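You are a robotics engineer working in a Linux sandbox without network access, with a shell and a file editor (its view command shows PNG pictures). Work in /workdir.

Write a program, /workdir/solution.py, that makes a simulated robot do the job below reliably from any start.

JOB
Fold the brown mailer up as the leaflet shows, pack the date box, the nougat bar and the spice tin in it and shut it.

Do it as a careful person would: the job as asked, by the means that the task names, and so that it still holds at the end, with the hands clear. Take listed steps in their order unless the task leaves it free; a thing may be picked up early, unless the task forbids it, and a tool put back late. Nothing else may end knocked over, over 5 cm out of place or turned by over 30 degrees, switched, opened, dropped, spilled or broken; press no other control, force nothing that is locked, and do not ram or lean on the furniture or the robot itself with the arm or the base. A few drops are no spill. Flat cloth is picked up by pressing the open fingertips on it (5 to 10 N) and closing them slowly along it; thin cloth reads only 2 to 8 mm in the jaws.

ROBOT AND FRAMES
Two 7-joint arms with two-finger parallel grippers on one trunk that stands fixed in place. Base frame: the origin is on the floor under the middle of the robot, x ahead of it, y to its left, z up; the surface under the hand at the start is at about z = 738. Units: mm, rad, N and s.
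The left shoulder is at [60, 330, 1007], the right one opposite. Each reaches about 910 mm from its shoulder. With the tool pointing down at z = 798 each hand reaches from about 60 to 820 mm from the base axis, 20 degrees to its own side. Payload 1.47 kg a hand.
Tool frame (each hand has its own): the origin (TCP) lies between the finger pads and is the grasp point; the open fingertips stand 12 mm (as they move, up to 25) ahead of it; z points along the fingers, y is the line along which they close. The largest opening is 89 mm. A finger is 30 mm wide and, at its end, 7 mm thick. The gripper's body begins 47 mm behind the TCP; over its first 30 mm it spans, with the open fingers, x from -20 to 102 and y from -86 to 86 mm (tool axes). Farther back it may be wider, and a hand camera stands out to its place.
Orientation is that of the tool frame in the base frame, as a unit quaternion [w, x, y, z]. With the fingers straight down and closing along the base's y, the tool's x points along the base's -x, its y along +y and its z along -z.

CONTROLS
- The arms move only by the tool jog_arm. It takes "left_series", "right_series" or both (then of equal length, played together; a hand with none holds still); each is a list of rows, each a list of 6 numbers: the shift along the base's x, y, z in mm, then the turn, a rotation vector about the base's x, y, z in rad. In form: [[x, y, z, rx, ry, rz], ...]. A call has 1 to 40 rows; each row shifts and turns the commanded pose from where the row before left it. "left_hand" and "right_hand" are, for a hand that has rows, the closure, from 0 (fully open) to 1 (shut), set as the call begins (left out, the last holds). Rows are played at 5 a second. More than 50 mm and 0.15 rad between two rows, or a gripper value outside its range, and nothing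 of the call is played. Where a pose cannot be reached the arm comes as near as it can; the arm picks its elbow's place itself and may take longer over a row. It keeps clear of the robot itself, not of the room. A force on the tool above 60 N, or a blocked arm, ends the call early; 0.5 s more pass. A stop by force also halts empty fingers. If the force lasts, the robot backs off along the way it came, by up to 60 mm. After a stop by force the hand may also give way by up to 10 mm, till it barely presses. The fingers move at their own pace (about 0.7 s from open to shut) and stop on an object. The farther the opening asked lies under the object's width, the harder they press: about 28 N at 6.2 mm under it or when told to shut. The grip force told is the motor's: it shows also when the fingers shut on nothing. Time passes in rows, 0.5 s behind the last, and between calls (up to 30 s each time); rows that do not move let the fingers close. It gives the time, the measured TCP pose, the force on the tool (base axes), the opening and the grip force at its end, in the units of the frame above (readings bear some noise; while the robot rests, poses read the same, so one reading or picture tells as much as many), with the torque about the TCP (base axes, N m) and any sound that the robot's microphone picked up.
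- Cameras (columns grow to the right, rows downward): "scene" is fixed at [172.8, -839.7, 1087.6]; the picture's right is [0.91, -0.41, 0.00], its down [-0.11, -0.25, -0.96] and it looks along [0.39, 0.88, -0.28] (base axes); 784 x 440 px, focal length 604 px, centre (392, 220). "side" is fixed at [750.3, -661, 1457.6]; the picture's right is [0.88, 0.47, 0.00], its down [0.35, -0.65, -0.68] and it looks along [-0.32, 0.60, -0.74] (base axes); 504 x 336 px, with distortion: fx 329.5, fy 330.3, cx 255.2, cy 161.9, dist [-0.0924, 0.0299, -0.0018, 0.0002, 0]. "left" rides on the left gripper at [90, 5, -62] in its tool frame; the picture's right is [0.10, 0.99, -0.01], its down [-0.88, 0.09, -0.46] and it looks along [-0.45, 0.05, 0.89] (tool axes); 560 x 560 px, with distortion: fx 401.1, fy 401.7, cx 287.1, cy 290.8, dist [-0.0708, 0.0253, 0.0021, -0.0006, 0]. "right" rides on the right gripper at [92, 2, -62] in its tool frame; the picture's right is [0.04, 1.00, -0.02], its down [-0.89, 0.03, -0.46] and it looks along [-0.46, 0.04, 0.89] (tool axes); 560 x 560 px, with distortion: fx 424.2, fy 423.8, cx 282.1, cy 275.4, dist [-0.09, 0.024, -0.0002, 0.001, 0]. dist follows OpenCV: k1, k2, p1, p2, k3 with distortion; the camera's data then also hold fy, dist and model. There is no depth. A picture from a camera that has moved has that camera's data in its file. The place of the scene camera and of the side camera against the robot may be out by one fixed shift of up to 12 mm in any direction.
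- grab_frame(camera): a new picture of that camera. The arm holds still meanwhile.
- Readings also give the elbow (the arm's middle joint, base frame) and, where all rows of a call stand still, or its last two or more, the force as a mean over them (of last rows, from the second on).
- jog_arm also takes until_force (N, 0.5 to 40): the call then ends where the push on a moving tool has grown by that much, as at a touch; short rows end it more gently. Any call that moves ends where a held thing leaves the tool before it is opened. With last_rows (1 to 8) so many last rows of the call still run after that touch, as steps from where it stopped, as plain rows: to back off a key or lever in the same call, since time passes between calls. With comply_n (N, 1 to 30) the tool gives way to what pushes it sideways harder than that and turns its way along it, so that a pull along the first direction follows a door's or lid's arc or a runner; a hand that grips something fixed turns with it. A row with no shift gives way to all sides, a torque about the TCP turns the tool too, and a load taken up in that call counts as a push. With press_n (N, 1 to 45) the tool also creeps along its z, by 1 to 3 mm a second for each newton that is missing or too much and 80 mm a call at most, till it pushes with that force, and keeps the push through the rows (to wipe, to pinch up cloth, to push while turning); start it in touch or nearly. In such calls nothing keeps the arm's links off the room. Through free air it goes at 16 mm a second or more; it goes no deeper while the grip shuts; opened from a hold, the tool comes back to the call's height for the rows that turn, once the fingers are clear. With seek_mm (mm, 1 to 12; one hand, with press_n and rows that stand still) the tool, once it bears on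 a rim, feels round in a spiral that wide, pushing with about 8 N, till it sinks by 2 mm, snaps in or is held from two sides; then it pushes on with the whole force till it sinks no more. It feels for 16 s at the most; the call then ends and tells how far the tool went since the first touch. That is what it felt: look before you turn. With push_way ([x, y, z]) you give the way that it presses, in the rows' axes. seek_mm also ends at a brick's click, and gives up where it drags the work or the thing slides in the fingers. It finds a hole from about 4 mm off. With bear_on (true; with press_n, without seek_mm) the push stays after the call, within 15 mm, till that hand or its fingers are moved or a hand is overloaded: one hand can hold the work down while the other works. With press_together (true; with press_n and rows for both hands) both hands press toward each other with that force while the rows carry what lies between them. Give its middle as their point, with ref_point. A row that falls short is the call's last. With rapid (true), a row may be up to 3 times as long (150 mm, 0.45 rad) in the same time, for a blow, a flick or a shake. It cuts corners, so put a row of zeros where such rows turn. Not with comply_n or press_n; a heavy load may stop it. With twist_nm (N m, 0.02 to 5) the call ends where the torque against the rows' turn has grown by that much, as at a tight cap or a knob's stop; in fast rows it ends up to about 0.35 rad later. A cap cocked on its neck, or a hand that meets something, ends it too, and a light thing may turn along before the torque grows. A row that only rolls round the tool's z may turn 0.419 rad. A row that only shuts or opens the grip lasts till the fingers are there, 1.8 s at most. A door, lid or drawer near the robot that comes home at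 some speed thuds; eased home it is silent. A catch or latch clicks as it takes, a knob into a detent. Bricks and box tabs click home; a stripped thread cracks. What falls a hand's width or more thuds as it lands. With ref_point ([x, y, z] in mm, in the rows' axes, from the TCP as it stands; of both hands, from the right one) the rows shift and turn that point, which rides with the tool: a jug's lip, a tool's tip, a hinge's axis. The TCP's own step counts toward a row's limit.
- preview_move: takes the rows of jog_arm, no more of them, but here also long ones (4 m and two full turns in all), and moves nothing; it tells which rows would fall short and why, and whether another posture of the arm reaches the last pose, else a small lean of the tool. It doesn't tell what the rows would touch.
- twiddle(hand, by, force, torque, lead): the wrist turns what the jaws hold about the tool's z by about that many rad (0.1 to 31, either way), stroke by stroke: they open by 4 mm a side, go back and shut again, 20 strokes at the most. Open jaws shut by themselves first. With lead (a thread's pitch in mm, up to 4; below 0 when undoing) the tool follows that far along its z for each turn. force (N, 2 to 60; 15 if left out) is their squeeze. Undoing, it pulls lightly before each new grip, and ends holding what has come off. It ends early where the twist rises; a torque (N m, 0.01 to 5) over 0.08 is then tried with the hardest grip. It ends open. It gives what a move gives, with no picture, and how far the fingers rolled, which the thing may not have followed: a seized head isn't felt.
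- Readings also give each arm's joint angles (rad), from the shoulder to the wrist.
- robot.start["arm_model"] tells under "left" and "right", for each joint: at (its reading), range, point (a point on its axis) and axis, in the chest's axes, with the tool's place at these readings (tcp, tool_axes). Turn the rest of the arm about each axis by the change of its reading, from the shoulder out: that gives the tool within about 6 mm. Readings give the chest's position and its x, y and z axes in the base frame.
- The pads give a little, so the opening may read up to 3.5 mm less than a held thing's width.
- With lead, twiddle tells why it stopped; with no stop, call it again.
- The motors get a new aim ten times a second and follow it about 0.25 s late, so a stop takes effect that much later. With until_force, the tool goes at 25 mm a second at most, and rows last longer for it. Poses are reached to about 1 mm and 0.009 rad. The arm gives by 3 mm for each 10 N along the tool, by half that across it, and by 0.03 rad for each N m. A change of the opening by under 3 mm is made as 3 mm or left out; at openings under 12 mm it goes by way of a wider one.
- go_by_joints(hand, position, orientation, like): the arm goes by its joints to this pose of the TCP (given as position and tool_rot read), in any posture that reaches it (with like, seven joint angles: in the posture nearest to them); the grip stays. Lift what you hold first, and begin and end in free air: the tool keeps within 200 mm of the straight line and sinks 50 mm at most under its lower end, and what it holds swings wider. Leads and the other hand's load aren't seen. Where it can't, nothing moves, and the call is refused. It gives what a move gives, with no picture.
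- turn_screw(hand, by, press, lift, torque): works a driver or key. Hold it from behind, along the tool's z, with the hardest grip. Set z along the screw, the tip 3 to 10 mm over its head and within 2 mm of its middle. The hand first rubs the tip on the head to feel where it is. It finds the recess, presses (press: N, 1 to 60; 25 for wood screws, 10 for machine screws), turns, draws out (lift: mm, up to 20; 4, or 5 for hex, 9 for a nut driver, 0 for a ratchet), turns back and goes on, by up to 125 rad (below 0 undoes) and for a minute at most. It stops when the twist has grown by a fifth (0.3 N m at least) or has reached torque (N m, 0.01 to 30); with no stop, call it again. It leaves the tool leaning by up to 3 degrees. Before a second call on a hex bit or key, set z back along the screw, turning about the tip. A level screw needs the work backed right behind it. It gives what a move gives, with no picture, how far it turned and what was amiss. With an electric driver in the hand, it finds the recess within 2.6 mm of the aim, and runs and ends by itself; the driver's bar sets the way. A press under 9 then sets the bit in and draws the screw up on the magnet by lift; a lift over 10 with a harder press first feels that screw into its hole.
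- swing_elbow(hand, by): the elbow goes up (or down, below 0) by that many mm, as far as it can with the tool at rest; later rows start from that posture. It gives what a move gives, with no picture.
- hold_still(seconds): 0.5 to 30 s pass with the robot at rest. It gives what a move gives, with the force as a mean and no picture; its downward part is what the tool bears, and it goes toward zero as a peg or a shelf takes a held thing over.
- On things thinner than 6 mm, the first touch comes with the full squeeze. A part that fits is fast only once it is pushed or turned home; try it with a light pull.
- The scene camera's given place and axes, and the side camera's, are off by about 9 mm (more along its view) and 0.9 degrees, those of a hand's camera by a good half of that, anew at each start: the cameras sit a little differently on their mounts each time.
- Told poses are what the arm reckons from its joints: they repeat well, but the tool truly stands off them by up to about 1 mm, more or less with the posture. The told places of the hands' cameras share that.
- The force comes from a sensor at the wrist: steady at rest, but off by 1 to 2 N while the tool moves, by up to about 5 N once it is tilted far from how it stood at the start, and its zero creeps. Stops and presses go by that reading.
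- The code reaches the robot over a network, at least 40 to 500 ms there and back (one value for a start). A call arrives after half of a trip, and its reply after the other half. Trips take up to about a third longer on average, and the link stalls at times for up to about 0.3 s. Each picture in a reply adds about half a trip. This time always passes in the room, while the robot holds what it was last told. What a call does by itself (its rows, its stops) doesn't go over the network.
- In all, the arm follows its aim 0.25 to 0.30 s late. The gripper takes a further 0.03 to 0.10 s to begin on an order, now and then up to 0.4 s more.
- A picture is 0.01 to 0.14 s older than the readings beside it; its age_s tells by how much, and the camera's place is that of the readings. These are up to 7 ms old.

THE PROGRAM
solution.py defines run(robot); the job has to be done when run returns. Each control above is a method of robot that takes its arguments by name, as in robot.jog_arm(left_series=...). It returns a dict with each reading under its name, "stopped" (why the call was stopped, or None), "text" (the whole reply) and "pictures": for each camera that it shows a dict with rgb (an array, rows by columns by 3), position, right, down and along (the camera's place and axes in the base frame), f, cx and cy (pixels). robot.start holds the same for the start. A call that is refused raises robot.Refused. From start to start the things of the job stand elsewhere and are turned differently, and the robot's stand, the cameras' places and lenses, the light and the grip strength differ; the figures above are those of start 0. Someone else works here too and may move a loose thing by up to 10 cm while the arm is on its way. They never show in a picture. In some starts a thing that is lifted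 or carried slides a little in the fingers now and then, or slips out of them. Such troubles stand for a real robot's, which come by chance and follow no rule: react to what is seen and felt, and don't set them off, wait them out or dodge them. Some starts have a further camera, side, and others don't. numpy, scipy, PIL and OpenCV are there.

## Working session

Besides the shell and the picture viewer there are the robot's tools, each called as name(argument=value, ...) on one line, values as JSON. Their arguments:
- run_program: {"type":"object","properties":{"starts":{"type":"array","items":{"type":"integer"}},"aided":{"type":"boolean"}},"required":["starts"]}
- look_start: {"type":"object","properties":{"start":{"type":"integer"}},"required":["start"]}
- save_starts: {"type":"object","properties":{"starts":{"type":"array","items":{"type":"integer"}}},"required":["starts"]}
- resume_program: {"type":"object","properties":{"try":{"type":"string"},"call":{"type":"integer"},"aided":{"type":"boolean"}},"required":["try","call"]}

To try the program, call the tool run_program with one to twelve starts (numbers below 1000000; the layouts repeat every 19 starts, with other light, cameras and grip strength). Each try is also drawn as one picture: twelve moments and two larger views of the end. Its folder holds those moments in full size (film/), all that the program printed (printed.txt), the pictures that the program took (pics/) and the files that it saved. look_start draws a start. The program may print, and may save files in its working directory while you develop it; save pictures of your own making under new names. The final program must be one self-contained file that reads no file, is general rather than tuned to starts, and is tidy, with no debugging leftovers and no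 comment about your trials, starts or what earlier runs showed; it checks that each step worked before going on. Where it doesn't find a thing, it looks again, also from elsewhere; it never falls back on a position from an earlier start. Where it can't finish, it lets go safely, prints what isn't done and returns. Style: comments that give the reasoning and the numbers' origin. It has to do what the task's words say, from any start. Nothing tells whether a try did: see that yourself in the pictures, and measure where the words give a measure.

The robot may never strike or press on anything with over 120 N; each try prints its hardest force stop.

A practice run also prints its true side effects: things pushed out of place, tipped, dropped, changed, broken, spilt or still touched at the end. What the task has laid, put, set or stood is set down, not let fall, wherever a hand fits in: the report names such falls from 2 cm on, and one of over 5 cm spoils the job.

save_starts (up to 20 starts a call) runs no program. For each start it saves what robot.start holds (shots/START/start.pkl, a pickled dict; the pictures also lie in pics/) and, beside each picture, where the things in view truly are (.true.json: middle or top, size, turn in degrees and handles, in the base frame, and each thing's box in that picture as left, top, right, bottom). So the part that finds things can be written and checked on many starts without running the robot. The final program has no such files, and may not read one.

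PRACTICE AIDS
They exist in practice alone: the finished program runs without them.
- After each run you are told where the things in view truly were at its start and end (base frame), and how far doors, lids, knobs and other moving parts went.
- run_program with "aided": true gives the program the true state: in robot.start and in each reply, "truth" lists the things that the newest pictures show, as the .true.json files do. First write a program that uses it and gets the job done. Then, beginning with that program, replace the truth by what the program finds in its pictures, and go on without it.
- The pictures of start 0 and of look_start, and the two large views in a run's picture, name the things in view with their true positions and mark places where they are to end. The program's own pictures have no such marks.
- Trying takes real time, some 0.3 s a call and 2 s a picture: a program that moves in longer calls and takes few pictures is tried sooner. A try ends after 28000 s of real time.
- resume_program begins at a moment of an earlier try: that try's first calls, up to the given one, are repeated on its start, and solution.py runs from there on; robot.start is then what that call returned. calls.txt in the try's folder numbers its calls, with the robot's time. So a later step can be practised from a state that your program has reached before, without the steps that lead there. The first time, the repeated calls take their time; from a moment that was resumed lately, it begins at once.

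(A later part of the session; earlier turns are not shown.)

```bash
cd /workdir; cat src/f_fold.py
```

```text
# ---------------------------------------------------------------------------------------------
# Front wall, back wall and ears

# A motion that bends a crease, the angle that this leaves, and the least angle that will do.
Bend = namedtuple("Bend", "crease motion usual least")
HOLD = 33.0   # the press that keeps the blank from sliding on a slippery table


def fold(bench, hand, hold, *bends):
    """While the other hand holds the mailer, make those of the bends that are still wanting."""
    bench.look(hand, view=AFAR)
    place = bench.mailer.origin.copy()
    hold(bench, OTHER[hand])
    for crease, motion, usual, least in bends:
        # A crease's angle shows best to a camera that looks along it.
        view = BESIDE if PANELS[crease].axis[0] else ABOVE
        angle = bench.look(hand, crease, view)
        if np.linalg.norm(bench.mailer.origin - place) > 15:
            raise Setback("the mailer has moved")
        if angle / least < 1 or not bench.tries:
            motion(bench, hand)
            bench.mailer.folds[crease] = usual
            bench.rest(hand)
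            if bench.look(hand, crease, view) / least < 1:
                raise Setback(f"the {crease} crease isn't bent far enough")
    bench.let_go()


def hold_down(bench, hand, x=185.0, y=0.0, turn=90.0, lean=22.0):
    """Pin the blank with the open fingertips. The hand leans outward to leave the middle free."""
    bench.go(hand, [bench.at(hand, x, y, z, turn, (lean, 0), FULL, (HALF_FINGER, 0, 0))
                    for z in (100, 30, 18, 7)], FULL)
    bench.hands.bear_down(hand, HOLD)


def pry_lid(bench, hand):
    """No finger fits under flat card. But a finger that is pushed against the card's edge takes
    the edge up with it by friction, and the crease keeps enough of that bend for a finger. The lid
    is taken at the tuck flap's side edge, where no crease can buckle under the push."""
    def finger(x, angle, low, radius=186):
        c, s = cos_sin(angle)
        return bench.at(hand, x, WALL_Y + radius * c, low + radius * s, 90,
                        point=(-HALF_FINGER, 0, 0))

    bench.go(hand, [bench.at(hand, 150, 60, 100, 90)] + [finger(84, 0, z, 184) for z in (60, 8)], 0)
    # The tips go just into the table, or lower where the lid overhangs it.
    touched = bench.go(hand, finger(84, 0, -6, 184), speed=15, until_force=3)
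    low = bench.where(hand)[2] - 0.8 if touched else -6.0
    # The edge is at x = 75. How far the blank twists away depends on the table's friction.
    for x in (67, 64, 61):
        x -= bench.tries
        bench.go(hand, finger(x, 0, low), speed=15)
        if np.linalg.norm(bench.hands.force(hand)[:2]) > 8 + 2 * touched:
            break
    bench.go(hand, [finger(x, angle, low) for angle in (*range(2, 54, 3), 53, 44, 34, 25)]
             + [finger(90, 22, low), finger(130, 30, low)])


def lift_lid(bench):
    """The holding hand stands close to the back crease, so that the push twists it least."""
    bench.rest(*HANDS)
    fold(bench, "right", partial(hold_down, x=-10, y=17, turn=0, lean=0),
         Bend("back", pry_lid, 12, 7))


def rock(bench, hand, lean):
    """Lean the holding hand toward the lid, about the back edge of its fingertips."""
    rocked = bench.hands.aim[hand].copy()
    rocked[4:6] = bench.at(hand, 0, 0, 0, lean=(0, lean))[4:6]
    bench.go(hand, [rocked] * 2)
    bench.hands.bear_down(hand, HOLD)


def pry_front(bench, hand):
    """The short front wall is too stiff to be taken up by a fingertip's very end. But when the
    hand on the bent back crease rocks back, the bottom springs up with it, and the front edge
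    meets the finger some 20 mm above its tip. A push of about 10 N then buckles the wall upward."""
    tipped = 8

    def finger(angle, into, above=0):
        c, s = cos_sin(tipped + angle)
        return bench.at(hand, 26, into - WALL_Y - WALL * c,
                        2 * WALL_Y * cos_sin(tipped)[1] + WALL * s - 19 + above, 90, (15, 0),
                        point=(0, -2 * PAD, 0))

    bench.go(hand, [finger(0, -10, above) for above in (120, 30, 0)], 0)
    rock(bench, OTHER[hand], tipped)
    # Both arms together yield by about 1 mm for each newton.
    bench.go(hand, [finger(0, 0), finger(0, 6)]
             + [finger(angle, np.interp(angle, [25, 60], [13 + bench.tries, 7]))
                for angle in (*range(0, 61, 5), 60)]
             + [finger(45, 0), finger(25, -12), finger(25, -14, 70)])
    rock(bench, OTHER[hand], -2)


def lift_front(bench):
    """The holding fingertips lie across the back crease, on either side of the line of the push."""
    fold(bench, "right", partial(hold_down, x=-10, y=WALL_Y + 3, turn=-180, lean=0),
         Bend("front", pry_front, 29, 20))


def sweep_front(bench, hand):
    """The finger's smooth narrow side pushes; the camera is turned away from the leaflet."""
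    def finger(y, z):
        return bench.at(hand, -30, y, z, -180, point=(HALF_FINGER, 0, 0))

    def behind(angle):
        c, s = cos_sin(angle)
        return finger(-WALL_Y - (WALL if angle < 90 else 42) * c - 1.5 * s, 1.5 + 42 * s - 1.5 * c)

    bench.go(hand, [finger(-122, 130), finger(-122, 40), finger(-122, 10)], 0)
    bench.go(hand, [behind(angle) for angle in np.linspace(20, 131, 15)])
    bench.hands.wait(15)
    bench.go(hand, [behind(angle) for angle in range(115, 54, -15)] + [finger(-110, 130)])


def sweep_back(bench, hand):
    """The finger goes under the tuck flap's edge, raises the lid and slides down to the wall."""
    def finger(y, z, lean=0.0, depth=0.0):
        return bench.at(hand, -30, y, z, 0, (0, lean), point=(HALF_FINGER, 0, -depth))

    def behind(angle):
        c, s = cos_sin(angle)
        radius = np.interp(angle, [50, 70, 90, 120], [219, 200, 195, 48])
        return finger(WALL_Y + radius * c + 1.5 * s, 1.5 + radius * s - 1.5 * c,
                      np.interp(angle, [15, 35, 55, 105, 130], [28, 38, 55, 55, 45]),
                      np.interp(angle, [50, 70], [20, 0]))

    bench.go(hand, [bench.at(hand, 200, 60, 200), bench.at(hand, 170, 295, 130),
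                    finger(300, 90, 20), finger(295, 36, 20, 20), finger(278, 36, 26, 20)], 0)
    bench.go(hand, [behind(angle) for angle in np.linspace(10, 130, 25)])
    bench.hands.wait(15)
    bench.go(hand, [behind(angle) for angle in range(125, 59, -5)]
             + [bench.at(hand, 190, 160, 170, 0, (0, 20)), bench.at(hand, 220, 0, 200)])


def fold_walls(bench):
    """Bent to 130 degrees and held, a wall stays at about 74. Any farther, and its flat ears
    would strike the side flaps."""
    fold(bench, "right", hold_down,
         Bend("front", sweep_front, 74, 62), Bend("back", sweep_back, 74, 62))


def sweep_ear(bench, hand, end):
    """Swing the front (end -1) or back (1) ear in to 150 degrees, from where it returns to 90.
    Behind the back ear the hand leans outward and then forward, to pass the lid's wing."""
    def finger(x, inward, z, angle=0):
        lean = np.interp(angle, [25, 80], [47, 0]), np.interp(angle, [40, 120], [0, -10])
        return bench.at(hand, x, end * (WALL_Y - inward), z,
                        end * np.interp(angle, [30, 90, 130, 150], [0, 50, 50, 30]),
                        lean if end > 0 else (0, 0))

    def behind(angle, radius):
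        c, s = cos_sin(angle)
        off = HALF_FINGER + CARD / 2
        return finger(EAR_X + radius * c + off * s, radius * s - off * c,
                      np.interp(angle, [120, 150], [21, 13]), angle)

    bench.go(hand, [finger(175, -56, 80), finger(165, -56, 21), finger(129, -56, 21)], 0)
    bench.go(hand, [behind(angle, np.interp(angle, [0, 90, 150], [43, 46, 40]))
                    for angle in range(-5, 156, 10)])
    bench.hands.wait(8)
    bench.go(hand, [behind(angle, 36) for angle in range(135, 59, -15)] + [finger(170, 0, 30)])


def fold_ears(bench, hand):
    fold(bench, hand, hold_down,
         Bend(f"{hand} front ear", partial(sweep_ear, end=-1), 90, 55),
         Bend(f"{hand} back ear", partial(sweep_ear, end=1), 90, 55))


# ---------------------------------------------------------------------------------------------
# Side walls

# A side wall's top fits between the front and the back wall only while these stand at under 91
# degrees, and over their ears only from about 84 on. Pressing the mailer down adds a degree.
NEARLY_UPRIGHT = 86.0


def astride(bench, hand, x, z, opening, y=-4.0, lean=(0.0, 0.0)):
    """A pose with one finger inside a side wall and one outside."""
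    return bench.at(hand, x, y, z, 0, lean, opening)


def take_as_folded(bench, hand, outer, top, inner):
    bench.mailer.folds.update({f"{hand} outer": outer, f"{hand} top": top, f"{hand} inner": inner})


def draw_ears(bench, hand, y, narrowest):
    """While the walls lean outward, their ears point upward. Two fingertips that close on the
    ears' sloping edges, and sink along with them, draw both walls upright."""
    def fingers(opening, above=0):
        return bench.at(hand, EAR_X, y, 40 + 0.32 * opening + above, 90, opening=opening)

    bench.go(hand, [bench.at(hand, 170, -20, 130, 90), fingers(56, 42), fingers(56, 22)], 56)
    for opening in np.linspace(56, narrowest, 3):
        bench.go(hand, fingers(opening), opening, speed=30)
    bench.mailer.folds.update({name: 90 for name in PANELS if name.endswith("ear")})


def pinch(bench, hand, what):
    if bench.hands.grip(hand, 0) < CARD / 2:
        raise Setback(f"the fingers missed the {what}")


def pinch_ears(bench, hand, z=4.6):
    """The tips of both ears meet in the middle of the side, so one pinch keeps both walls up."""
    fingers = partial(astride, bench, hand, EAR_X, y=0, lean=(0, -4))
    bench.go(hand, [astride(bench, hand, 170, 130, 40, -15), fingers(110, 40, y=-8),
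                    fingers(30, 40)], 40)
    bench.go(hand, [fingers(30, 16)] * 2 + [fingers(z, 16)], 16, speed=60)
    pinch(bench, hand, "ears")
    bench.mailer.folds.update(front=NEARLY_UPRIGHT, back=NEARLY_UPRIGHT)


def hold_upright(bench, hand):
    """The other hand draws the walls upright for this one to hold, and sees how they stand. Each
    mm that it is off the middle tilts them by 1.7 degrees, and each mm of its opening by 0.45."""
    other = OTHER[hand]
    y, narrowest = 0.0, 30.0
    for attempt in range(4):
        if attempt:
            bench.free(hand)
            bench.mailer.folds.update(front=74, back=74)
        bench.look(other, "back")
        if bench.mailer.folds[f"{other} inner"]:
            # A side flap that has sprung out again covers the far ears. The near ones, pinched
            # 10 mm higher and pressed down, turn the walls by the 12 degrees that are missing.
            pinch_ears(bench, hand, 14.5)
            bench.go(hand, raised(bench.hands.aim[hand], -10), speed=20)
            bench.hands.bear_down(hand, 15)
            return
        draw_ears(bench, other, y, narrowest)
        pinch_ears(bench, hand)
        bench.hands.lift(other, 80)
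        bench.look(other)
        front, back = (bench.mailer.folds[wall] - NEARLY_UPRIGHT for wall in ("front", "back"))
        if max(abs(front), abs(back)) < 2.5:
            return
        y = np.clip(y + (front - back) / 2 / 1.7, -3, 3)
        narrowest = np.clip(narrowest + (front + back) / 2 / 0.45, 16, 42)


def pinch_wall(bench, hand):
    bench.look(hand)
    bench.go(hand, [astride(bench, hand, x, z, 30, y) for x, y, z in
                    ((150, -25, 150), (EAR_X, -8, 90), (EAR_X, -4, 72), (EAR_X, -4, 9))], 30)
    pinch(bench, hand, "side wall")


def flap_finger(bench, hand, x, z, lean, level=0.0):
    """Shut fingers against a side flap: the narrow side of the tips while they lie nearly level
    under it (level 1), the inner finger's back once it stands (level 0)."""
    return bench.at(hand, x, -8, z, -90 * level, (lean, 0),
                    point=(HALF_FINGER * level, PAD * (1 - level), 0))


def under_flap(bench, hand, angle):
    c, s = cos_sin(angle)
    return flap_finger(bench, hand, SIDE_X + 104 * c, 104 * s, np.interp(angle, [50, 90], [55, 30]),
                       np.interp(angle, [50, 90], [1, 0]))


def raise_outer_wall(bench, hand):
    """The other hand, which holds the far side, tips the mailer by 9 degrees. That lifts the
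    flap's end by 45 mm, so that the fingers get under it."""
    holder = OTHER[hand]
    level = bench.hands.aim[holder]
    outward = (bench.at(holder, 1, 0, 0) - bench.at(holder, 0, 0, 0))[:2]
    bench.go(hand, [bench.at(hand, 230, -8, 140, 0, (20, 0)), flap_finger(bench, hand, 232, 60, 55, 1),
                    flap_finger(bench, hand, 228, 29, 55, 1)], 0)
    if bench.mailer.folds[f"{hand} outer"] < 22:
        bench.go(holder, level + np.r_[outward, 1, 0, 9 * outward, 0, 0, 0])
    bench.go(hand, under_flap(bench, hand, 16))
    bench.hands.move({hand: under_flap(bench, hand, 30), holder: level})
    bench.hands.bear_down(holder, 15)
    bench.go(hand, [under_flap(bench, hand, angle) for angle in range(40, 91, 10)])


def roll_inner_wall(bench, hand):
    """Raise the side flap, roll it over the ears and push it down into the box, which takes about
    4 N. A flap that has sprung out again is curled already, and is gathered from outside."""
    def over(angle):
        c, s = cos_sin(angle)
        radius = np.interp(angle, [100, 170], [45, 38])
        return flap_finger(bench, hand, 88 + radius * c, RIM + radius * s,
                           np.interp(angle, [100, 160], [30, 0]))

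    fingers = partial(astride, bench, hand)
    if bench.mailer.folds[f"{hand} inner"]:
        bench.look(hand)
        bench.go(hand, [fingers(x, z, FULL, -8, (lean, 0)) for x, z, lean in
                        ((150, 140, 35), (125, 58, 35), (70, 66, 35), (51, 58, 10))], FULL)
        for opening in (66, 44):
            bench.go(hand, fingers(95 - opening / 2, 56, opening, -8, (10, 0)), opening)
    else:
        bench.look(hand, f"{hand} outer")
        raise_outer_wall(bench, hand)
        bench.go(hand, [over(angle) for angle in range(100, 176, 15)])
        bench.go(hand, fingers(84, 63, 60, -8), 60, speed=75)
        if bench.go(hand, fingers(83, 39, 60, -8), until_force=11):
            raise Setback("the inner wall is jammed")
    for inner, opening, z in ((50, 44, 36), (58, 36, 20), (61, 33, 8)):
        bench.go(hand, fingers(inner + opening / 2, z, opening), opening, speed=40)


def lock_inner_wall(bench, hand):
    """Pinch the inner wall against the ears. Then the hand tilts until its palm lies on the wall's
    top, and presses the tabs into their slots while the slack jaws keep the wall from springing
    out."""
    fingers = partial(astride, bench, hand, opening=13)
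    tilted = partial(fingers, EAR_X + 0.5, lean=(0, -35))
    for _ in range(3):
        bench.go(hand, [fingers(x, 8) for x in (80, 83, 85, 86, EAR_X, EAR_X)], 0)
        if bench.hands.opening(hand) < 2.5 * CARD:
            raise Setback("the side flap didn't come up")
        # Three layers of card are 10 mm thick. While the tabs drag on the bottom the jaws stay
        # wider than that, and rocking the hand frees them.
        for _ in range(3):
            if bench.hands.opening(hand) >= 11:
                bench.go(hand, [fingers(EAR_X, 9, lean=(6, 0))] * 2 + [fingers(EAR_X, 8)])
        bench.hands.grip(hand, 13)
        tilt = [fingers(EAR_X, 22), tilted(28, y=15), tilted(28, y=34)]
        bench.go(hand, tilt, speed=60)
        bench.go(hand, tilted(0, y=34), speed=10, until_force=25)
        bench.go(hand, tilt[::-1], speed=60)
        if bench.hands.clicks[hand] >= 2:
            take_as_folded(bench, hand, 90, 90, 90)
            bench.mailer.folds.update(front=89, back=89)
            return
        bench.go(hand, fingers(EAR_X, 8))
    take_as_folded(bench, hand, 50, 47, 64)   # as it springs out when the hand leaves it
    raise Setback("the side wall's tabs didn't click home")


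def start_side_wall(bench, hand):
    """The leaflet has both outer walls up before an inner wall is rolled in."""
    hold_upright(bench, OTHER[hand])
    bench.look(hand, f"{hand} outer")
    raise_outer_wall(bench, hand)
    bench.go(hand, [under_flap(bench, hand, angle) for angle in range(80, 29, -10)]
             + [flap_finger(bench, hand, 230, 70, 55, 1), bench.resting(hand)])
    bench.free(OTHER[hand])
    bench.mailer.folds.update({f"{hand} outer": 29, "front": 74, "back": 74})
    if bench.look(OTHER[hand], f"{hand} outer") < 15:
        raise Setback("the side flap didn't come up")


def fold_side_wall(bench, hand, hold):
    hold(bench, OTHER[hand])
    roll_inner_wall(bench, hand)
    lock_inner_wall(bench, hand)
    bench.let_go()


# ---------------------------------------------------------------------------------------------
# The lid's flaps

# The tuck flap passes the front wall when it is bent by over 104 degrees. The less it is ever bent
# beyond that, the harder it springs against the wall afterwards, and the better it holds the lid.
TUCKED = 115.0


def hold_front(bench, hand):
    """Hold the box down by its front wall, where the hand is clear of the lid's flaps."""
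    bench.go(hand, [bench.at(hand, 170, -70, 130, 60)]
             + [bench.at(hand, x, -WALL_Y, z, 90, (28, 0)) for x, z in ((55, 85), (46, 33))], 30)
    pinch(bench, hand, "front wall")
    bench.hands.bear_down(hand, 20)


def on_tuck(bench, hand, lid, tuck, away=0.0):
    """The pose that pinches the tuck flap from the side, with these angles of the two creases."""
    flap = rotation((lid + tuck, 0, 0))
    crease = np.array([0, WALL_Y, HINGE_Z]) + rotation((lid, 0, 0)) @ (0, 0, LID)
    turn, lean = turn_and_lean(flap @ tool_frame(pose(0, 0, 0, 180, (62, 0)))[1], 220)
    return bench.at(hand, *(crease + flap @ (42 + away, 0, 29 + away / 2)), turn - 270, lean)


def pinch_tuck(bench, hand):
    fingers = partial(on_tuck, bench, hand, bench.mailer.folds["lid"], bench.mailer.folds["tuck"])
    bench.go(hand, [bench.at(hand, 210, 0, 200, -40, (30, 0)), fingers(85), fingers(55), fingers(0)],
             36)
    pinch(bench, hand, "tuck flap")


def bend_tuck(bench, hand):
    """The tuck flap is pinched and turned, and keeps about half of that bend."""
    fingers = partial(on_tuck, bench, hand)
    pinch_tuck(bench, hand)
    bench.go(hand, [fingers(-tuck / 10, tuck)
                    for tuck in np.linspace(bench.mailer.folds["tuck"], TUCKED, 11)])
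    bench.go(hand, [fingers(*folds) for folds in np.linspace((-TUCKED / 10, TUCKED), (0, 60), 6)])
    bench.hands.grip(hand, 20)
    bench.go(hand, fingers(0, 60, 100))


def bend_wing(bench, hand):
    """A level hand sweeps the wing forward and in. Then one finger reaches behind the lid and the
    jaws squeeze the wing against it to 150 degrees, from where it returns to 90."""
    def finger(out, forward, opening=0.0):
        return bench.at(hand, WING_X + out, WALL_Y - forward, 135, -90, (80, 0), opening,
                        (HALF_FINGER, -opening / 2, 0))

    def behind(angle, radius):
        # At first the wing's edge bears on the thick part of the finger, later on its tip.
        c, s = cos_sin(angle)
        thick = np.interp(angle, [30, 50], [1, 0])
        return finger(radius * c + 1.5 * s - 8.5 * thick,
                      radius * s - 1.5 * c - np.interp(angle, [80, 100], [PAD, -PAD]) - PAD * thick
                      + np.interp(angle, [0, 20, 90], [0, 7, 0]))

    bench.go(hand, [bench.at(hand, 230, -50, 140, 0, (20, 0)), finger(110, 0), finger(70, -28),
                    finger(30, -28)], 0)
    bench.go(hand, [behind(angle, np.interp(angle, [30, 50, 80, 100], [40, 36, 40, 30]))
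                    for angle in range(0, 136, 15)], speed=40)
    bench.go(hand, [behind(110, 32), finger(30, 36)], speed=60)
    bench.go(hand, [finger(30, 36, 56)] * 2, 56)
    bench.go(hand, [finger(10, 36, 56), finger(-12, 35, 56), finger(-30, 27, 56)], speed=40)
    gap = CARD + 30 * np.tan(np.radians(180 - 156))
    bench.go(hand, [finger(-30, 27, 36)] * 2, 36)
    bench.go(hand, [finger(-30, gap - CARD / 2, gap)] * 2, gap)
    bench.hands.wait(8)
    bench.go(hand, [finger(-30, 26, 36)] * 2, 36)
    bench.go(hand, [finger(-15, 30, 36), finger(10, 30, 36)], speed=50)
    bench.go(hand, finger(80, 30, 36))


def lean_lid(bench, hand):
    """The lid has to lean back by some 35 degrees for a hand with the date box to get past it."""
    fingers = partial(on_tuck, bench, hand)
    pinch_tuck(bench, hand)
    bench.go(hand, [fingers(lid, 65) for lid in np.linspace(bench.mailer.folds["lid"], -70, 8)])
    bench.hands.wait(5)
    bench.go(hand, [fingers(-55, 65), fingers(-40, 60)])
    bench.hands.grip(hand, 20)
    bench.go(hand, fingers(-40, 60, 100))


def fold_left_flaps(bench):
    fold(bench, "left", hold_front,
         Bend("tuck", bend_tuck, 58, 46), Bend("left wing", bend_wing, 90, 65))


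def fold_right_flaps(bench):
    fold(bench, "right", hold_front,
         Bend("right wing", bend_wing, 90, 65), Bend("lid", lean_lid, -39, -30))
```

```bash
cd /workdir; cat src/c_hands.py src/d_bench.py
```

```text
# ---------------------------------------------------------------------------------------------
# Moving

SHOULDER = {"left": np.array([60.0, 330, 1007]), "right": np.array([60.0, -330, 1007])}
FULL = 88.7          # the largest opening
HALF_FINGER = 15.0   # half a finger's width
PAD = 6.5            # a fingertip's thickness; from 8 mm behind the tip on it is twice that
OUT_OF_REACH = "a pose is out of reach"


def tip_reach(opening):
    """How far the fingertips stand ahead of the TCP. The fingers swing on 55 mm links, which
    gives 12 mm when they are open and 24.4 mm when they are shut."""
    return np.sqrt(55.0 ** 2 - (opening / 2 - 9) ** 2) - 29.9


def pose(x, y, z, turn=0.0, lean=(0.0, 0.0), opening=0.0, point=(0.0, 0.0, 0.0)):
    """A hand's pose as nine numbers that can be blended.

    x, y, z is where a point of the fingers is; point gives that point in the tool's axes, from
    the middle between the fingertips at this opening. The fingers point down with the camera
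    toward the bearing turn; then the wrist is leaned toward +x and +y by lean."""
    return np.array([x, y, z, turn, *lean, point[0], point[1], point[2] + tip_reach(opening)])


def tool_frame(p):
    axes = rotation((-p[5], p[4], 0)) @ rotation((0, 0, p[3])) @ np.diag([1.0, -1, -1])
    return p[:3] - axes @ p[6:], axes


def turn_and_lean(axes, near):
    """The reverse of tool_frame; of the turns that are 360 apart, the one nearest to near."""
    up = -axes[:, 2]
    level = np.hypot(up[0], up[1])
    lean = np.degrees(np.arctan2(level, up[2])) * up[:2] / max(level, 1e-9)
    camera = rotation((lean[1], -lean[0], 0)) @ axes[:, 0]
    return nearest(np.degrees(np.arctan2(camera[1], camera[0])), near), lean


def raised(p, by):
    return p + by * np.eye(9)[2]


def bearing(hand, place):
    """From the shoulder to a place. With the camera turned this way the wrist is mid-range."""
    return np.degrees(np.arctan2(place[1] - SHOULDER[hand][1], place[0] - SHOULDER[hand][0]))


def stretch(hand, p):
    """From the shoulder to the wrist joint, which the arm model has 247 mm behind the TCP and
    76 mm beside the tool's axis. The straight arm spans 644 mm."""
    tcp, axes = tool_frame(p)
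    x, y, z = (SHOULDER[hand] - tcp) @ axes
    return np.hypot(np.hypot(x, y) - 76, z + 247)


class Hands:
    """Both arms, moved along paths of poses in the base frame."""

    def __init__(self, robot):
        self.robot = robot
        self.reading = robot.start
        self.clicks = dict.fromkeys(HANDS, 0)   # heard while that hand moved
        # jog_arm takes steps from the commanded pose, so that pose is tracked here.
        self.aim = {hand: pose(0, 0, 0) for hand in HANDS}
        for hand in HANDS:
            self.resync(hand)

    def force(self, hand):
        return np.array(self.reading[f"{hand}_wrist_force"], float)

    def opening(self, hand):
        return self.reading[f"{hand}_gripper_width"]

    def squeeze(self, hand):
        return self.reading[f"{hand}_finger_force"]

    def measured(self, hand):
        """The measured pose, for the same point of the fingers as the last aim."""
        w, x, y, z = self.reading[f"{hand}_tool_rot"]
        axes = Rotation.from_quat([x, y, z, w]).as_matrix()
        tcp = np.array(self.reading[f"{hand}_position"], float)
        # The last joint tells how far the wrist is wound, which the orientation alone doesn't.
        wound = SIDE[hand] * np.degrees(self.reading[f"{hand}_joint angles"][6])
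        turn, lean = turn_and_lean(axes, bearing(hand, tcp) + wound)
        point = self.aim[hand][6:]
        return np.r_[tcp + axes @ point, turn, lean, point]

    def resync(self, hand):
        self.aim[hand] = self.measured(hand)

    def go_by_joints(self, hand, p, like):
        tcp, axes = tool_frame(p)
        x, y, z, w = Rotation.from_matrix(axes).as_quat().tolist()
        self.reading = self.robot.go_by_joints(hand=hand, position=tcp.tolist(),
                                               orientation=[w, x, y, z], like=like)
        self.resync(hand)

    def move(self, paths, openings=None, speed=150, **options):
        """Take each hand through its poses, at speed (mm/s) at most. True if a touch ended it."""
        track = {hand: [self.aim[hand]] for hand in paths}
        for goals in zip(*(np.atleast_2d(path) for path in paths.values())):
            # Rows are played at 5 a second and may turn by 8.6 degrees.
            legs = [(poses[-1], goal) for poses, goal in zip(track.values(), goals)]
            rows = max(max(np.linalg.norm(tool_frame(b)[0] - tool_frame(a)[0]) / (speed / 5),
                           (abs(b[3] - a[3]) + np.linalg.norm(b[4:6] - a[4:6])) / 8.2, 1)
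                       for a, b in legs)
            for poses, (a, b) in zip(track.values(), legs):
                poses += list(np.linspace(a, b, int(np.ceil(rows)) + 1)[1:])
        for hand, opening in (openings or {}).items():
            options[f"{hand}_hand"] = float(np.clip(1 - opening / FULL, 0, 1))
        ahead = {hand: poses[1:] for hand, poses in track.items()}
        stops = 0
        while any(ahead.values()):
            part = {hand: poses[:40] for hand, poses in ahead.items()}
            stopped = self.play(part, options)
            done = 40
            if stopped:
                if "as was asked" in stopped:
                    return True
                misses = sum(np.linalg.norm((np.array(poses) - self.aim[hand])[:, :6], axis=1)
                             for hand, poses in part.items())
                done = int(misses.argmin())
                stops += 1
                # A path goes on past a pose that was nearly reached. It also goes on when a
                # "held thing" is lost, as that is told too when card slides off a finger that
                # only pushed it; whoever carries something checks the grip.
                nearly = stopped == OUT_OF_REACH and self.shortfall() < 8
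                if stops > 8 or not (nearly or "held thing left" in stopped):
                    raise Setback(stopped)
                done += nearly
            ahead = {hand: poses[done:] for hand, poses in ahead.items()}
        return False

    def play(self, part, options):
        """One call of jog_arm, a row for each pose. Gives why it ended early, or None."""
        series = {}
        for hand, poses in part.items():
            frames = [tool_frame(p) for p in [self.aim[hand]] + poses]
            series[f"{hand}_series"] = [
                np.r_[tcp - last_tcp, Rotation.from_matrix(axes @ last_axes.T).as_rotvec()].tolist()
                for (last_tcp, last_axes), (tcp, axes) in zip(frames, frames[1:])]
        self.reading = self.robot.jog_arm(**series, **options)
        stopped = self.reading["stopped"]
        if "out of reach" in self.reading["text"]:
            stopped = OUT_OF_REACH
        for hand, poses in part.items():
            self.clicks[hand] += self.reading["text"].count("click")
            self.aim[hand] = poses[-1]
            if stopped:
                self.resync(hand)
        return stopped

    def shortfall(self):
        told = re.findall(r"short by ([\d.]+) mm", self.reading["text"])
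        return max(map(float, told), default=np.inf)

    def grip(self, hand, opening):
        self.move({hand: [self.aim[hand]] * 2}, {hand: opening})
        return self.opening(hand)

    def give(self, hand):
        """The way in which an arm yields to a push from below: for each mm upward, 0.55 mm away
        from its shoulder if the hand points down, and less if it lies level."""
        slant = np.interp(tool_frame(self.aim[hand])[1][2, 2], [-0.8, 0], [0.55, 0.1])
        return np.r_[np.multiply(slant, cos_sin(bearing(hand, self.aim[hand]))), 1]

    def bear_down(self, hand, force):
        """Press down, and keep pressing until this hand is moved again. The press goes straight
        against the arm's give, which would otherwise drag the work along."""
        way = -self.give(hand) / np.linalg.norm(self.give(hand))
        self.move({hand: [self.aim[hand]] * 5}, press_n=float(-force * way[2]),
                  push_way=way.tolist(), bear_on=True)

    def ease_off(self, hand, opening):
        """End a press the way it came. The arm has yielded by about 1 mm for each 2 N."""
        self.resync(hand)
        back = self.give(hand) * max(self.force(hand)[2], 0) / 2
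        self.move({hand: [self.aim[hand] + np.r_[back, np.zeros(6)]] * 2}, {hand: opening})

    def lift(self, hand, by, way=(0, 0, 1)):
        """A press has shifted the commanded pose, so that is read anew in free air."""
        self.move({hand: [self.aim[hand] + by * np.r_[way, np.zeros(6)]] * 2})
        self.resync(hand)

    def wait(self, seconds):
        self.reading = self.robot.hold_still(seconds=seconds)



# ---------------------------------------------------------------------------------------------
# The work place

# Both hands reach all round the mailer when its bottom lies here with the lid toward the robot.
SPOT = np.array([520.0, 0.0, 0.0])
SPOT_YAW = 90.0

# Places and turns, in the mailer's frame, from which a hand looks at it.
ABOVE = (40, 0, 245, 0)
BESIDE = (150, 0, 245, 90)
AFAR = (210, 0, 245, 90)


class Bench:
    """What is known of the mailer and the goods, and moves in the mailer's frame."""

    def __init__(self, robot):
        self.robot = robot
        self.hands = Hands(robot)
        self.mailer = Mailer(SPOT + (0, 0, 738), SPOT_YAW)   # only the middle of the first search
        self.mounts = {hand: np.zeros(6) for hand in HANDS}
        self.goods = dict.fromkeys(GOODS)   # those still to be packed, and where they were seen
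        self.packed = {}                    # y in the mailer's frame of those that are in it
        self.overview = []
        self.tries = 0                      # how often the present step has failed

    @property
    def table(self):
        return self.mailer.origin[2]

    def at(self, hand, x, y, z, turn=0.0, lean=(0.0, 0.0), opening=0.0, point=(0.0, 0.0, 0.0)):
        """A pose in the mailer's frame, mirrored for the right hand, so that +x is always that
        hand's own side. At turn 0 its camera is toward the front, at 90 outward."""
        side, yaw = SIDE[hand], self.mailer.yaw
        return pose(*self.mailer.to_base((side * x, y, z)), yaw - 90 + side * turn,
                    (rotation((0, 0, yaw)) @ (side * lean[0], lean[1], 0))[:2], opening,
                    (point[0], side * point[1], point[2]))

    def where(self, hand):
        """The measured place of the fingers, mirrored like the poses of at."""
        return self.mailer.from_base(self.hands.measured(hand)[:3]) * (SIDE[hand], 1, 1)

    def go(self, hand, path, opening=None, **options):
        openings = None if opening is None else {hand: opening}
        return self.hands.move({hand: path}, openings, **options)

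    def resting(self, hand):
        middle = np.clip(self.mailer.origin[1], -100, 100)
        return pose(SPOT[0] + 30, middle + SIDE[hand] * 230, self.table + 150)

    def rest(self, *hands):
        self.hands.move({hand: self.resting(hand) for hand in hands}, speed=200)

    def picture(self, hand):
        return Picture(self.robot.grab_frame(camera=hand)["pictures"][hand], self.mounts[hand])

    def view(self, poses):
        """Pictures from these poses. Two still rows let the lagging arms come to rest."""
        self.hands.move({hand: [p] * 3 for hand, p in poses.items()}, dict.fromkeys(poses, FULL),
                        speed=220)
        return [self.picture(hand) for hand in poses]

    def look(self, hand, crease=None, view=BESIDE):
        """Find the mailer anew, if need be from further places. Gives that crease's angle."""
        for shift in ((0, 0, 0, 0), (10, -40, 40, 0), (40, 30, 70, 0)):
            pictures = self.view({hand: self.at(hand, *np.add(view, shift))})
            guesses = [deepcopy(self.mailer) for _ in range(2)]
            search_mailer(guesses[1], pictures, (120, 120), 40)   # in case it was moved
            shares = []
            for guess in guesses:
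                if crease:
                    fit_mailer(guess, pictures)
                    scan_crease(guess, *pictures, crease)
                loose = [wall for wall in ("front", "back") if 5 < guess.folds[wall] < 89]
                shares.append(fit_mailer(guess, pictures, loose))
            best = int(shares[1] > shares[0] + 0.1)
            if shares[best] > 0.3:
                self.mailer = guesses[best]
                return self.mailer.folds.get(crease)
        raise Setback("the mailer doesn't show as it should")

    def survey(self, blank=False):
        """Find the goods, and if asked the flat blank, from high above. Whatever doesn't show
        from the first places is looked for from further ones."""
        self.overview = []
        for places in (((520, 450), (520, 170)), ((350, 380), (640, 330))):
            for x, y in places:
                self.overview += self.view({hand: pose(x, side * y, self.table + 390, side * 90)
                                            for hand, side in SIDE.items()})
            missing = []
            if blank:
                self.mailer = Mailer(SPOT + (0, 0, self.table), SPOT_YAW)
                search_mailer(self.mailer, self.overview, (200, 340), 180)
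                if fit_mailer(self.mailer, self.overview, tolerance=8) < 0.3:
                    missing.append("mailer")
            self.goods = {name: find_good(name, self.overview, self.table) for name in self.goods}
            missing += [name for name, good in self.goods.items() if good is None]
            if not missing:
                return
        raise Setback(f"not found: {', '.join(missing)}")

    def bare(self, places):
        """Whether the bare table showed at these places in the last survey."""
        points = np.insert(places, 2, self.table, axis=-1)
        return np.any([picture.sample(picture.blue, points) > 0.5 for picture in self.overview], 0)

    def free(self, hand):
        """Open a hand and draw it off: upward, or backward if it lies nearly level."""
        self.hands.ease_off(hand, self.hands.opening(hand) + 18)
        back = -tool_frame(self.hands.aim[hand])[1][:, 2]
        self.hands.lift(hand, 90, back if back[2] < 0.75 else (0, 0, 1))

    def let_go(self):
        """Free the hands that are down at the work, and take both aside. The one that presses
        harder goes last, so that the other can't lift the mailer."""
        paths = {}
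        for hand in sorted(HANDS, key=lambda hand: self.hands.force(hand)[2]):
            rest = self.resting(hand)
            _, y, z = self.hands.measured(hand)[:3] - rest[:3]
            if z < (80 if SIDE[hand] * y < -30 else -10):
                with suppress(Setback):
                    self.free(hand)
            p = self.hands.aim[hand]
            paths[hand] = [np.r_[p[0], rest[1], max(p[2], rest[2]), p[3:]], rest]
        with suppress(Setback):
            self.hands.move(paths, speed=200)
```

```bash
cd /workdir; cat src/a_model.py; cat src/g_run.py
```

```text
"""Fold the brown mailer, pack the date box, the nougat bar and the spice tin, and shut it.

The flat blank is slid to a spot between the arms, lid toward the robot, so that each hand has
one side of it. From then on one hand holds the mailer while the other folds, in the leaflet's
order: front and back wall, ears, outer side walls, inner side walls, the lid's flaps. Then the
goods go in and the lid is shut. Card springs back, so a flap that has to stand by itself is bent
well past its place and held there for some seconds.

Mailer frame: the origin is under the middle of the bottom, x runs along the long side, y toward
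the lid and z up. Lengths are in mm, angles in degrees, forces in N.
"""
import re
from collections import namedtuple
from contextlib import contextmanager, suppress
from copy import deepcopy
from functools import partial
from itertools import product

import cv2
import numpy as np
from scipy.ndimage import binary_closing, distance_transform_edt, map_coordinates, uniform_filter1d
from scipy.optimize import least_squares
from scipy.spatial.transform import Rotation

HANDS = ("left", "right")
SIDE = {"left": 1, "right": -1}
OTHER = {"left": "right", "right": "left"}


class Setback(Exception):
    """A step did not work; it can be tried again after a new look."""


def rotation(vector):
    return Rotation.from_rotvec(vector, degrees=True).as_matrix()


def cos_sin(angle):
    return np.cos(np.radians(angle)), np.sin(np.radians(angle))


def nearest(angle, to, period=360):
    """The angle, shifted by whole periods to lie as near as it can to another."""
    return to + (angle - to + period / 2) % period - period / 2


def rectangle(x0, x1, y0, y1):
    return [(x0, y0), (x1, y0), (x1, y1), (x0, y1)]


# ---------------------------------------------------------------------------------------------
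# The mailer

# Measures of the die cut. The creases lie in the middle of the card's thickness.
CARD = 3.0
WALL_Y = 56.5        # creases of the front and the back wall
WALL = 59.0          # height of the front wall
EAR_X = 87.3         # creases of the ears, and the middle of a finished side wall
SIDE_X = 90.7        # creases of the outer side walls
WING_X = 79.5        # creases of the lid's wings
HINGE_Z = 59.4       # height of the lid's crease when the back wall stands
LID = 110.0          # from the lid's crease to that of the tuck flap
RIM = 61.0           # height of the finished box
PIVOT = np.array([0.0, 49.0, 0.0])   # middle of the smallest circle (235 mm) round the blank

Panel = namedtuple("Panel", "parent hinge axis outline")


def die_cut():
    """The blank's panels, parents first. Left and right are those of the hand on that side."""
    tuck = [(75, 224.3), (75, 254.5), (72, 265.5), (64, 273.5), (53, 276.5)]
    ear = [(87.5, 59.5), (136, 59.7), (140, 64), (140, 97.5), (115, 111.5), (87.5, 113.3)]
    wing = [(79.5, 117.5), (87, 119), (95, 123), (104, 130), (115, 143), (128.5, 164),
            (128.5, 200.5), (79.5, 217.5)]
    panels = {
        "bottom": (None, (0, 0), (0, 0), rectangle(-SIDE_X, SIDE_X, -WALL_Y, WALL_Y)),
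        "front": ("bottom", (0, -WALL_Y), (-1, 0), rectangle(-EAR_X, EAR_X, -115.5, -WALL_Y)),
        "back": ("bottom", (0, WALL_Y), (1, 0), rectangle(-EAR_X, EAR_X, WALL_Y, 114.4)),
        "lid": ("back", (0, 114.4), (1, 0), rectangle(-WING_X, WING_X, 114.4, 224.3)),
        "tuck": ("lid", (0, 224.3), (1, 0), tuck + [(-x, y) for x, y in tuck[::-1]]),
    }
    for hand, sign in SIDE.items():
        for name, parent, x, outline in (
                ("front ear", "front", EAR_X, [(x, -y) for x, y in ear]),
                ("back ear", "back", EAR_X, ear),
                ("wing", "lid", WING_X, wing),
                ("outer", "bottom", SIDE_X, rectangle(SIDE_X, 148.8, -58.5, 58.5)),
                ("top", f"{hand} outer", 148.8, rectangle(148.8, 155.6, -54.5, 54.5)),
                ("inner", f"{hand} top", 155.6,
                 [(155.6, -54.5), (212.5, -51), (212.5, 51), (155.6, 54.5)])):
            panels[f"{hand} {name}"] = (parent, (sign * x, 0), (0, -sign),
                                        np.multiply(outline, (sign, 1)))
    return {name: Panel(parent, np.r_[hinge, 0.0], np.r_[axis, 0.0], np.array(outline, float))
            for name, (parent, hinge, axis, outline) in panels.items()}


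PANELS = die_cut()
NAMES = list(PANELS)


def edge_samples(spacing=6.0):
    """Points along all edges of the flat panels: panel number, point, way along, way outward."""
    samples = []
    for number, panel in enumerate(PANELS.values()):
        corners = np.c_[panel.outline, np.zeros(len(panel.outline))]
        for a, b in zip(corners, np.roll(corners, -1, 0)):
            length = np.linalg.norm(b - a)
            along = (b - a) / length
            outward = np.cross(along, (0, 0, 1))
            outward *= np.sign(outward @ (a - corners.mean(0)))
            count = max(1, round(length / spacing))
            samples += [(number, a + (b - a) * (k + 0.5) / count, along, outward)
                        for k in range(count)]
    return [np.array(column) for column in zip(*samples)]


EDGES = edge_samples()
Silhouette = namedtuple("Silhouette", "panel flat points outward")


class Mailer:
    """Where the mailer is believed to be, and how far each of its creases is folded."""

    def __init__(self, origin, yaw):
        self.origin = np.array(origin, float)
        self.yaw = yaw
        self.folds = dict.fromkeys(PANELS, 0.0)

    def to_base(self, points):
        return np.asarray(points) @ rotation((0, 0, self.yaw)).T + self.origin

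    def from_base(self, points):
        return (np.asarray(points) - self.origin) @ rotation((0, 0, self.yaw))

    def frames(self):
        """For each panel, the turn and the shift that take it from the flat blank to its place."""
        frames = {None: (rotation((0, 0, self.yaw)), self.origin + (0, 0, CARD / 2))}
        creases = rotation([panel.axis * self.folds[name] for name, panel in PANELS.items()])
        for (name, panel), crease in zip(PANELS.items(), creases):
            turn, shift = frames[panel.parent]
            frames[name] = (turn @ crease, shift + turn @ (panel.hinge - crease @ panel.hinge))
        return [np.array(column) for column in zip(*(frames[name] for name in PANELS))]

    def silhouette(self, eye):
        """The edge points that a camera at eye sees against the background."""
        panel, flat, along, outward = EDGES
        turns, shifts = self.frames()
        turn = turns[panel]
        points = np.einsum("nij,nj->ni", turn, flat) + shifts[panel]
        across = np.cross(np.einsum("nij,nj->ni", turn, along), points - eye)
        across /= np.linalg.norm(across, axis=1, keepdims=True)
        across *= np.where(np.einsum("nij,nj,ni->n", turn, outward, across) < 0, -1, 1)[:, None]
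        # Of the card's two faces, the one that sticks out farther makes the silhouette.
        face = np.sign(np.sum(turn[:, :, 2] * across, axis=1, keepdims=True)) * CARD / 2
        points += face * turn[:, :, 2]
        free = np.ones(len(points), bool)
        for gap in (1.0, 4.0, 7.0):
            rays = points + gap * across - eye
            for other, other_turn, shift in zip(PANELS.values(), turns, shifts):
                start, way = (eye - shift) @ other_turn, rays @ other_turn
                hit = start[:2] - way[:, :2] * start[2] / (way[:, 2:] + 1e-9)
                sides = np.roll(other.outline, -1, 0) - other.outline
                offset = hit[:, None] - other.outline
                left_of = sides[:, 0] * offset[..., 1] > sides[:, 1] * offset[..., 0]
                free &= left_of.any(1) & ~left_of.all(1)
        return Silhouette(panel[free], (flat + face * (0, 0, 1))[free], points[free], across[free])



# ---------------------------------------------------------------------------------------------
# Packing and shutting

AT_THE_BACK = 22.0   # with the date box's middle behind this y, the nougat bar fits before it
# About half of the difference in likeness between each good and card.
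STANDS_OUT = {"date box": 0.2, "nougat bar": 0.17, "spice tin": 0.9}


def seen_in_box(bench, hand, name):
    """Where a good lies in the box, as its y; told by its colour from above. Card in the box's
    shade can pass for pink or orange, so only what stands out from the card round it counts."""
    bench.look(hand, view=np.add(ABOVE, (20 * bench.tries, 0, 0, 20 * bench.tries)))
    picture = bench.picture(hand)
    grid = np.array(list(product(range(-80, 81), range(-54, 55), [CARD + GOODS_HEIGHT])))
    points = bench.mailer.to_base(grid)
    likeness = picture.sample(picture.likeness[name], points)
    coloured = ((picture.sample(picture.coloured[name], points) > 0.5)
                & (likeness > np.median(likeness) + STANDS_OUT[name]))
    if coloured.sum() < COLOUR_SHARE[name] * np.prod(GOODS[name]):
        raise Setback(f"the {name} doesn't show in the box")
    return np.percentile(grid[coloured, 1], [3, 97]).mean()


def push_back(bench, hand):
    """The wide knuckles let the date box down only in the middle of the box. Fingers that open
    between it and the front wall then push it to the back, without pushing the box about."""
    def fingers(y, z, lean, opening):
        return bench.at(hand, 0, y, z, 90, (0, lean), opening)

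    bench.go(hand, [fingers(-30, z, 8, 0) for z in (190, 75, 75)] + [fingers(-37, 30, 8, 0)], 0)
    if bench.go(hand, fingers(-37, 15, 8, 0), until_force=5) and bench.where(hand)[2] > 19:
        bench.hands.lift(hand, 160)   # the fingers came down on it
        return
    for opening, lean in ((14, 4), (35, 0)):
        bench.go(hand, [fingers(opening / 2 - 34 - lean / 2, 15, lean, opening)] * 2, opening)
    bench.go(hand, [fingers(-16, z, 0, 26) for z in (15, 190)], 26)


def slid(bench, hand, name):
    """How far a long good has slid toward the hand's camera, which sees that end's lower edge."""
    if name == "spice tin":
        return 0.0
    good, picture = bench.goods[name], bench.picture(hand)
    tcp, axes = tool_frame(bench.hands.measured(hand))
    foot = np.array(list(product(range(20, 90), (-8, 0, 8), [tip_reach(good.width) + GRIP_Z])))
    coloured = picture.sample(picture.coloured[name], tcp + foot @ axes.T) > 0.5
    return np.clip(foot[coloured, 0].max() - good.length / 2, -20, 20) if coloured.any() else 0.0


def seat(bench, name):
    """The y and the height for a good. The date box lies at the back, the nougat bar before it
    and the tin on top of the two, all clear of the flaps that come down inside the walls. If the
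    date box has stayed in front, the nougat bar goes on it and the tin behind it."""
    if name == "date box":
        return -3, CARD
    dates = bench.packed["date box"]
    if name == "nougat bar":
        return (-19, CARD) if dates > AT_THE_BACK else (np.clip(dates, -25, 12), CARD + GOODS_HEIGHT)
    return (12, CARD + GOODS_HEIGHT) if dates > AT_THE_BACK else (26, CARD)


def put_in(bench, name):
    y, floor = seat(bench, name)
    with picked_up(bench, name) as hand:
        lifted = bench.hands.aim[hand]
        turn = 0 if name == "spice tin" else np.copysign(90, SIDE[hand] * lifted[3])
        fingers = partial(bench.at, hand, turn=turn, opening=bench.goods[name].width)
        bench.look(OTHER[hand], view=AFAR)
        carry(bench, hand, [raised(lifted, bench.table + CARRY_Z - lifted[2]),
                            fingers(220, -15, CARRY_Z), fingers(0, -15, CARRY_Z)], 120)
        bench.look(OTHER[hand], view=AFAR)
        place = fingers(0, y, floor + GRIP_Z, point=(slid(bench, hand, name), 0, 0))
        bench.go(hand, raised(place, 30), speed=60)
        # Jaws that open by more than 5 mm across the box wedge themselves in it.
        put_down(bench, hand, place, GOODS_HEIGHT + 2, 4.0 if turn else 9.0)
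    bench.go(hand, [raised(place, 75), fingers(20, -30, 200)], speed=100)
    bench.rest(OTHER[hand])
    return hand


def pack(bench, name):
    hand = "left"
    if bench.tries or bench.goods[name] is None:
        with suppress(Setback):   # a good that has fallen into the box doesn't show on the table
            bench.survey()
        bench.let_go()
    if bench.goods[name] is not None:
        hand = put_in(bench, name)
    y = seen_in_box(bench, hand, name)
    for _ in range(2):
        if name == "date box" and y <= AT_THE_BACK:
            push_back(bench, hand)
            y = seen_in_box(bench, hand, name)
    bench.rest(hand)
    bench.packed[name] = y
    del bench.goods[name]


def on_lid(bench, angle, along, opening, lean=0.0, off=0.0):
    """The right hand's rear fingertip on the lid, which is open by angle, this far along from
    its crease."""
    c, s = cos_sin(angle)
    off += CARD / 2
    return bench.at("right", 0, WALL_Y - along * c + off * s, HINGE_Z + along * s + off * c,
                    90, (0, lean), opening, (0, -opening / 2, 0))


def tuck_in(bench, wide):
    """The right hand goes astride the ridge of the lid, which is open by the angle wide. Its rear
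    finger brings the lid down, and its front finger bends the tuck flap in past the front wall."""
    rear = partial(on_lid, bench)

    def behind(angle, off=0.0):
        return rear(angle, np.interp(angle, [38, 70, 110, 130], [93, 87, 87, 94]), FULL,
                    np.interp(angle, [70, 120], [10, 25]), off)

    def straddle(angle, tuck, lean):
        """So deep over the ridge that the front fingertip bends the tuck flap to this angle."""
        (c, s), (flap_c, flap_s) = cos_sin(angle - lean), cos_sin(tuck - angle + lean)
        depth = (56 - 1.5 / s - 1.5 / flap_s) / (c / s + flap_c / flap_s)
        return rear(angle, LID - (depth + 1.5 * c) / s, 56, lean)

    clear = rear(max(wide, 90), 105, FULL) - rear(max(wide, 90), 0, FULL)
    bench.go("right", [bench.at("right", 150, 60, 260, 90), behind(wide, 15) + clear,
                       behind(wide, 15)], FULL)
    bench.go("right", [behind(angle) for angle in np.linspace(wide, 38, 10)], speed=60)
    bench.go("right", [rear(38, 93, 56, 10)] * 2, 56)
    tuck = TUCKED + 2 + 3 * bench.tries   # the lid yields by a few degrees of that
    bench.go("right", [straddle(38, *bend) for bend in np.linspace((50, 10), (tuck, 0), 8)])
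    # The hand turns with the lid, because a finger that slid along the sprung flap would lock it.
    # Once the flap's end is under the rim, the hand moves on toward the front and lets it go.
    bench.go("right", [straddle(angle, tuck, angle - 38) for angle in range(35, 22, -3)])
    bench.go("right", [rear(angle, along, 56, lean) for angle, along, lean in
                       ((22, 62, -17), (17, 72, -8), (10, 82, 0), (5, 92, 0))], speed=25)
    for opening in (38, 20, 0):
        bench.go("right", rear(4, 92, opening), opening, speed=20)


def shut_lid(bench):
    """The left hand lies on a side wall and holds the box, and the right one shuts the lid. The
    left fingertips keep to the wall's outer half, since the lid's edge passes close by it."""
    bench.look("right", "lid")
    bench.go("left", [bench.at("left", 220, -30, 130, 0, (20, 0))]
             + [bench.at("left", x, -2, z, -90, (82, 0), 50, (-HALF_FINGER, 0, 0))
                for x, z in ((130, 80), (EAR_X + 2.5, 66))], 50)
    bench.hands.bear_down("left", 30)
    wide = 90 - bench.look("right", "lid")
    if wide > 20:
        tuck_in(bench, wide)
    else:
        bench.go("right", [raised(on_lid(bench, wide, 92, 0), by) for by in (90, 10)], 0)
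    bench.go("right", on_lid(bench, -6, 92, 0), speed=10, until_force=20)
    down = bench.where("right")[2] < RIM + 2
    bench.hands.wait(15)
    # Only the tuck flap's friction keeps the lid down, and a lid that is let go fast jumps up.
    bench.go("right", raised(bench.hands.aim["right"], 16), speed=2)
    bench.hands.lift("right", 30)
    bench.hands.lift("left", 30)
    bench.let_go()
    bench.mailer.folds.update({"lid": 90, "tuck": 90})
    if bench.look("right", "lid") < 83 or not down:
        raise Setback("the lid doesn't stay down")
    bench.let_go()


# ---------------------------------------------------------------------------------------------
# The job

STEPS = [("find the things", find_things),
         ("lay the blank out", lay_out),
         ("measure the blank", calibrate),
         ("lift the lid's edge", lift_lid),
         ("lift the front wall's edge", lift_front),
         ("fold up the front and the back wall", fold_walls),
         ("fold in the right ears", partial(fold_ears, hand="right")),
         ("fold in the left ears", partial(fold_ears, hand="left")),
         ("raise the left outer wall", partial(start_side_wall, hand="left")),
         ("fold the right side wall", partial(fold_side_wall, hand="right", hold=hold_upright)),
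         ("fold the left side wall", partial(fold_side_wall, hand="left", hold=pinch_wall)),
         ("fold the tuck flap and the left wing", fold_left_flaps),
         ("fold the right wing and lean the lid back", fold_right_flaps),
         *((f"pack the {name}", partial(pack, name=name)) for name in GOODS),
         ("shut the lid", shut_lid)]


def run(robot):
    bench = Bench(robot)
    for number, (task, step) in enumerate(STEPS):
        for bench.tries in range(4):
            try:
                step(bench)
                break
            except (Setback, robot.Refused) as setback:
                print(f"Setback while trying to {task}: {setback}")
                bench.let_go()
        else:
            print("Not done:", "; ".join(task for task, _ in STEPS[number:]))
            return
    print("The mailer is folded, packed and shut.")
```

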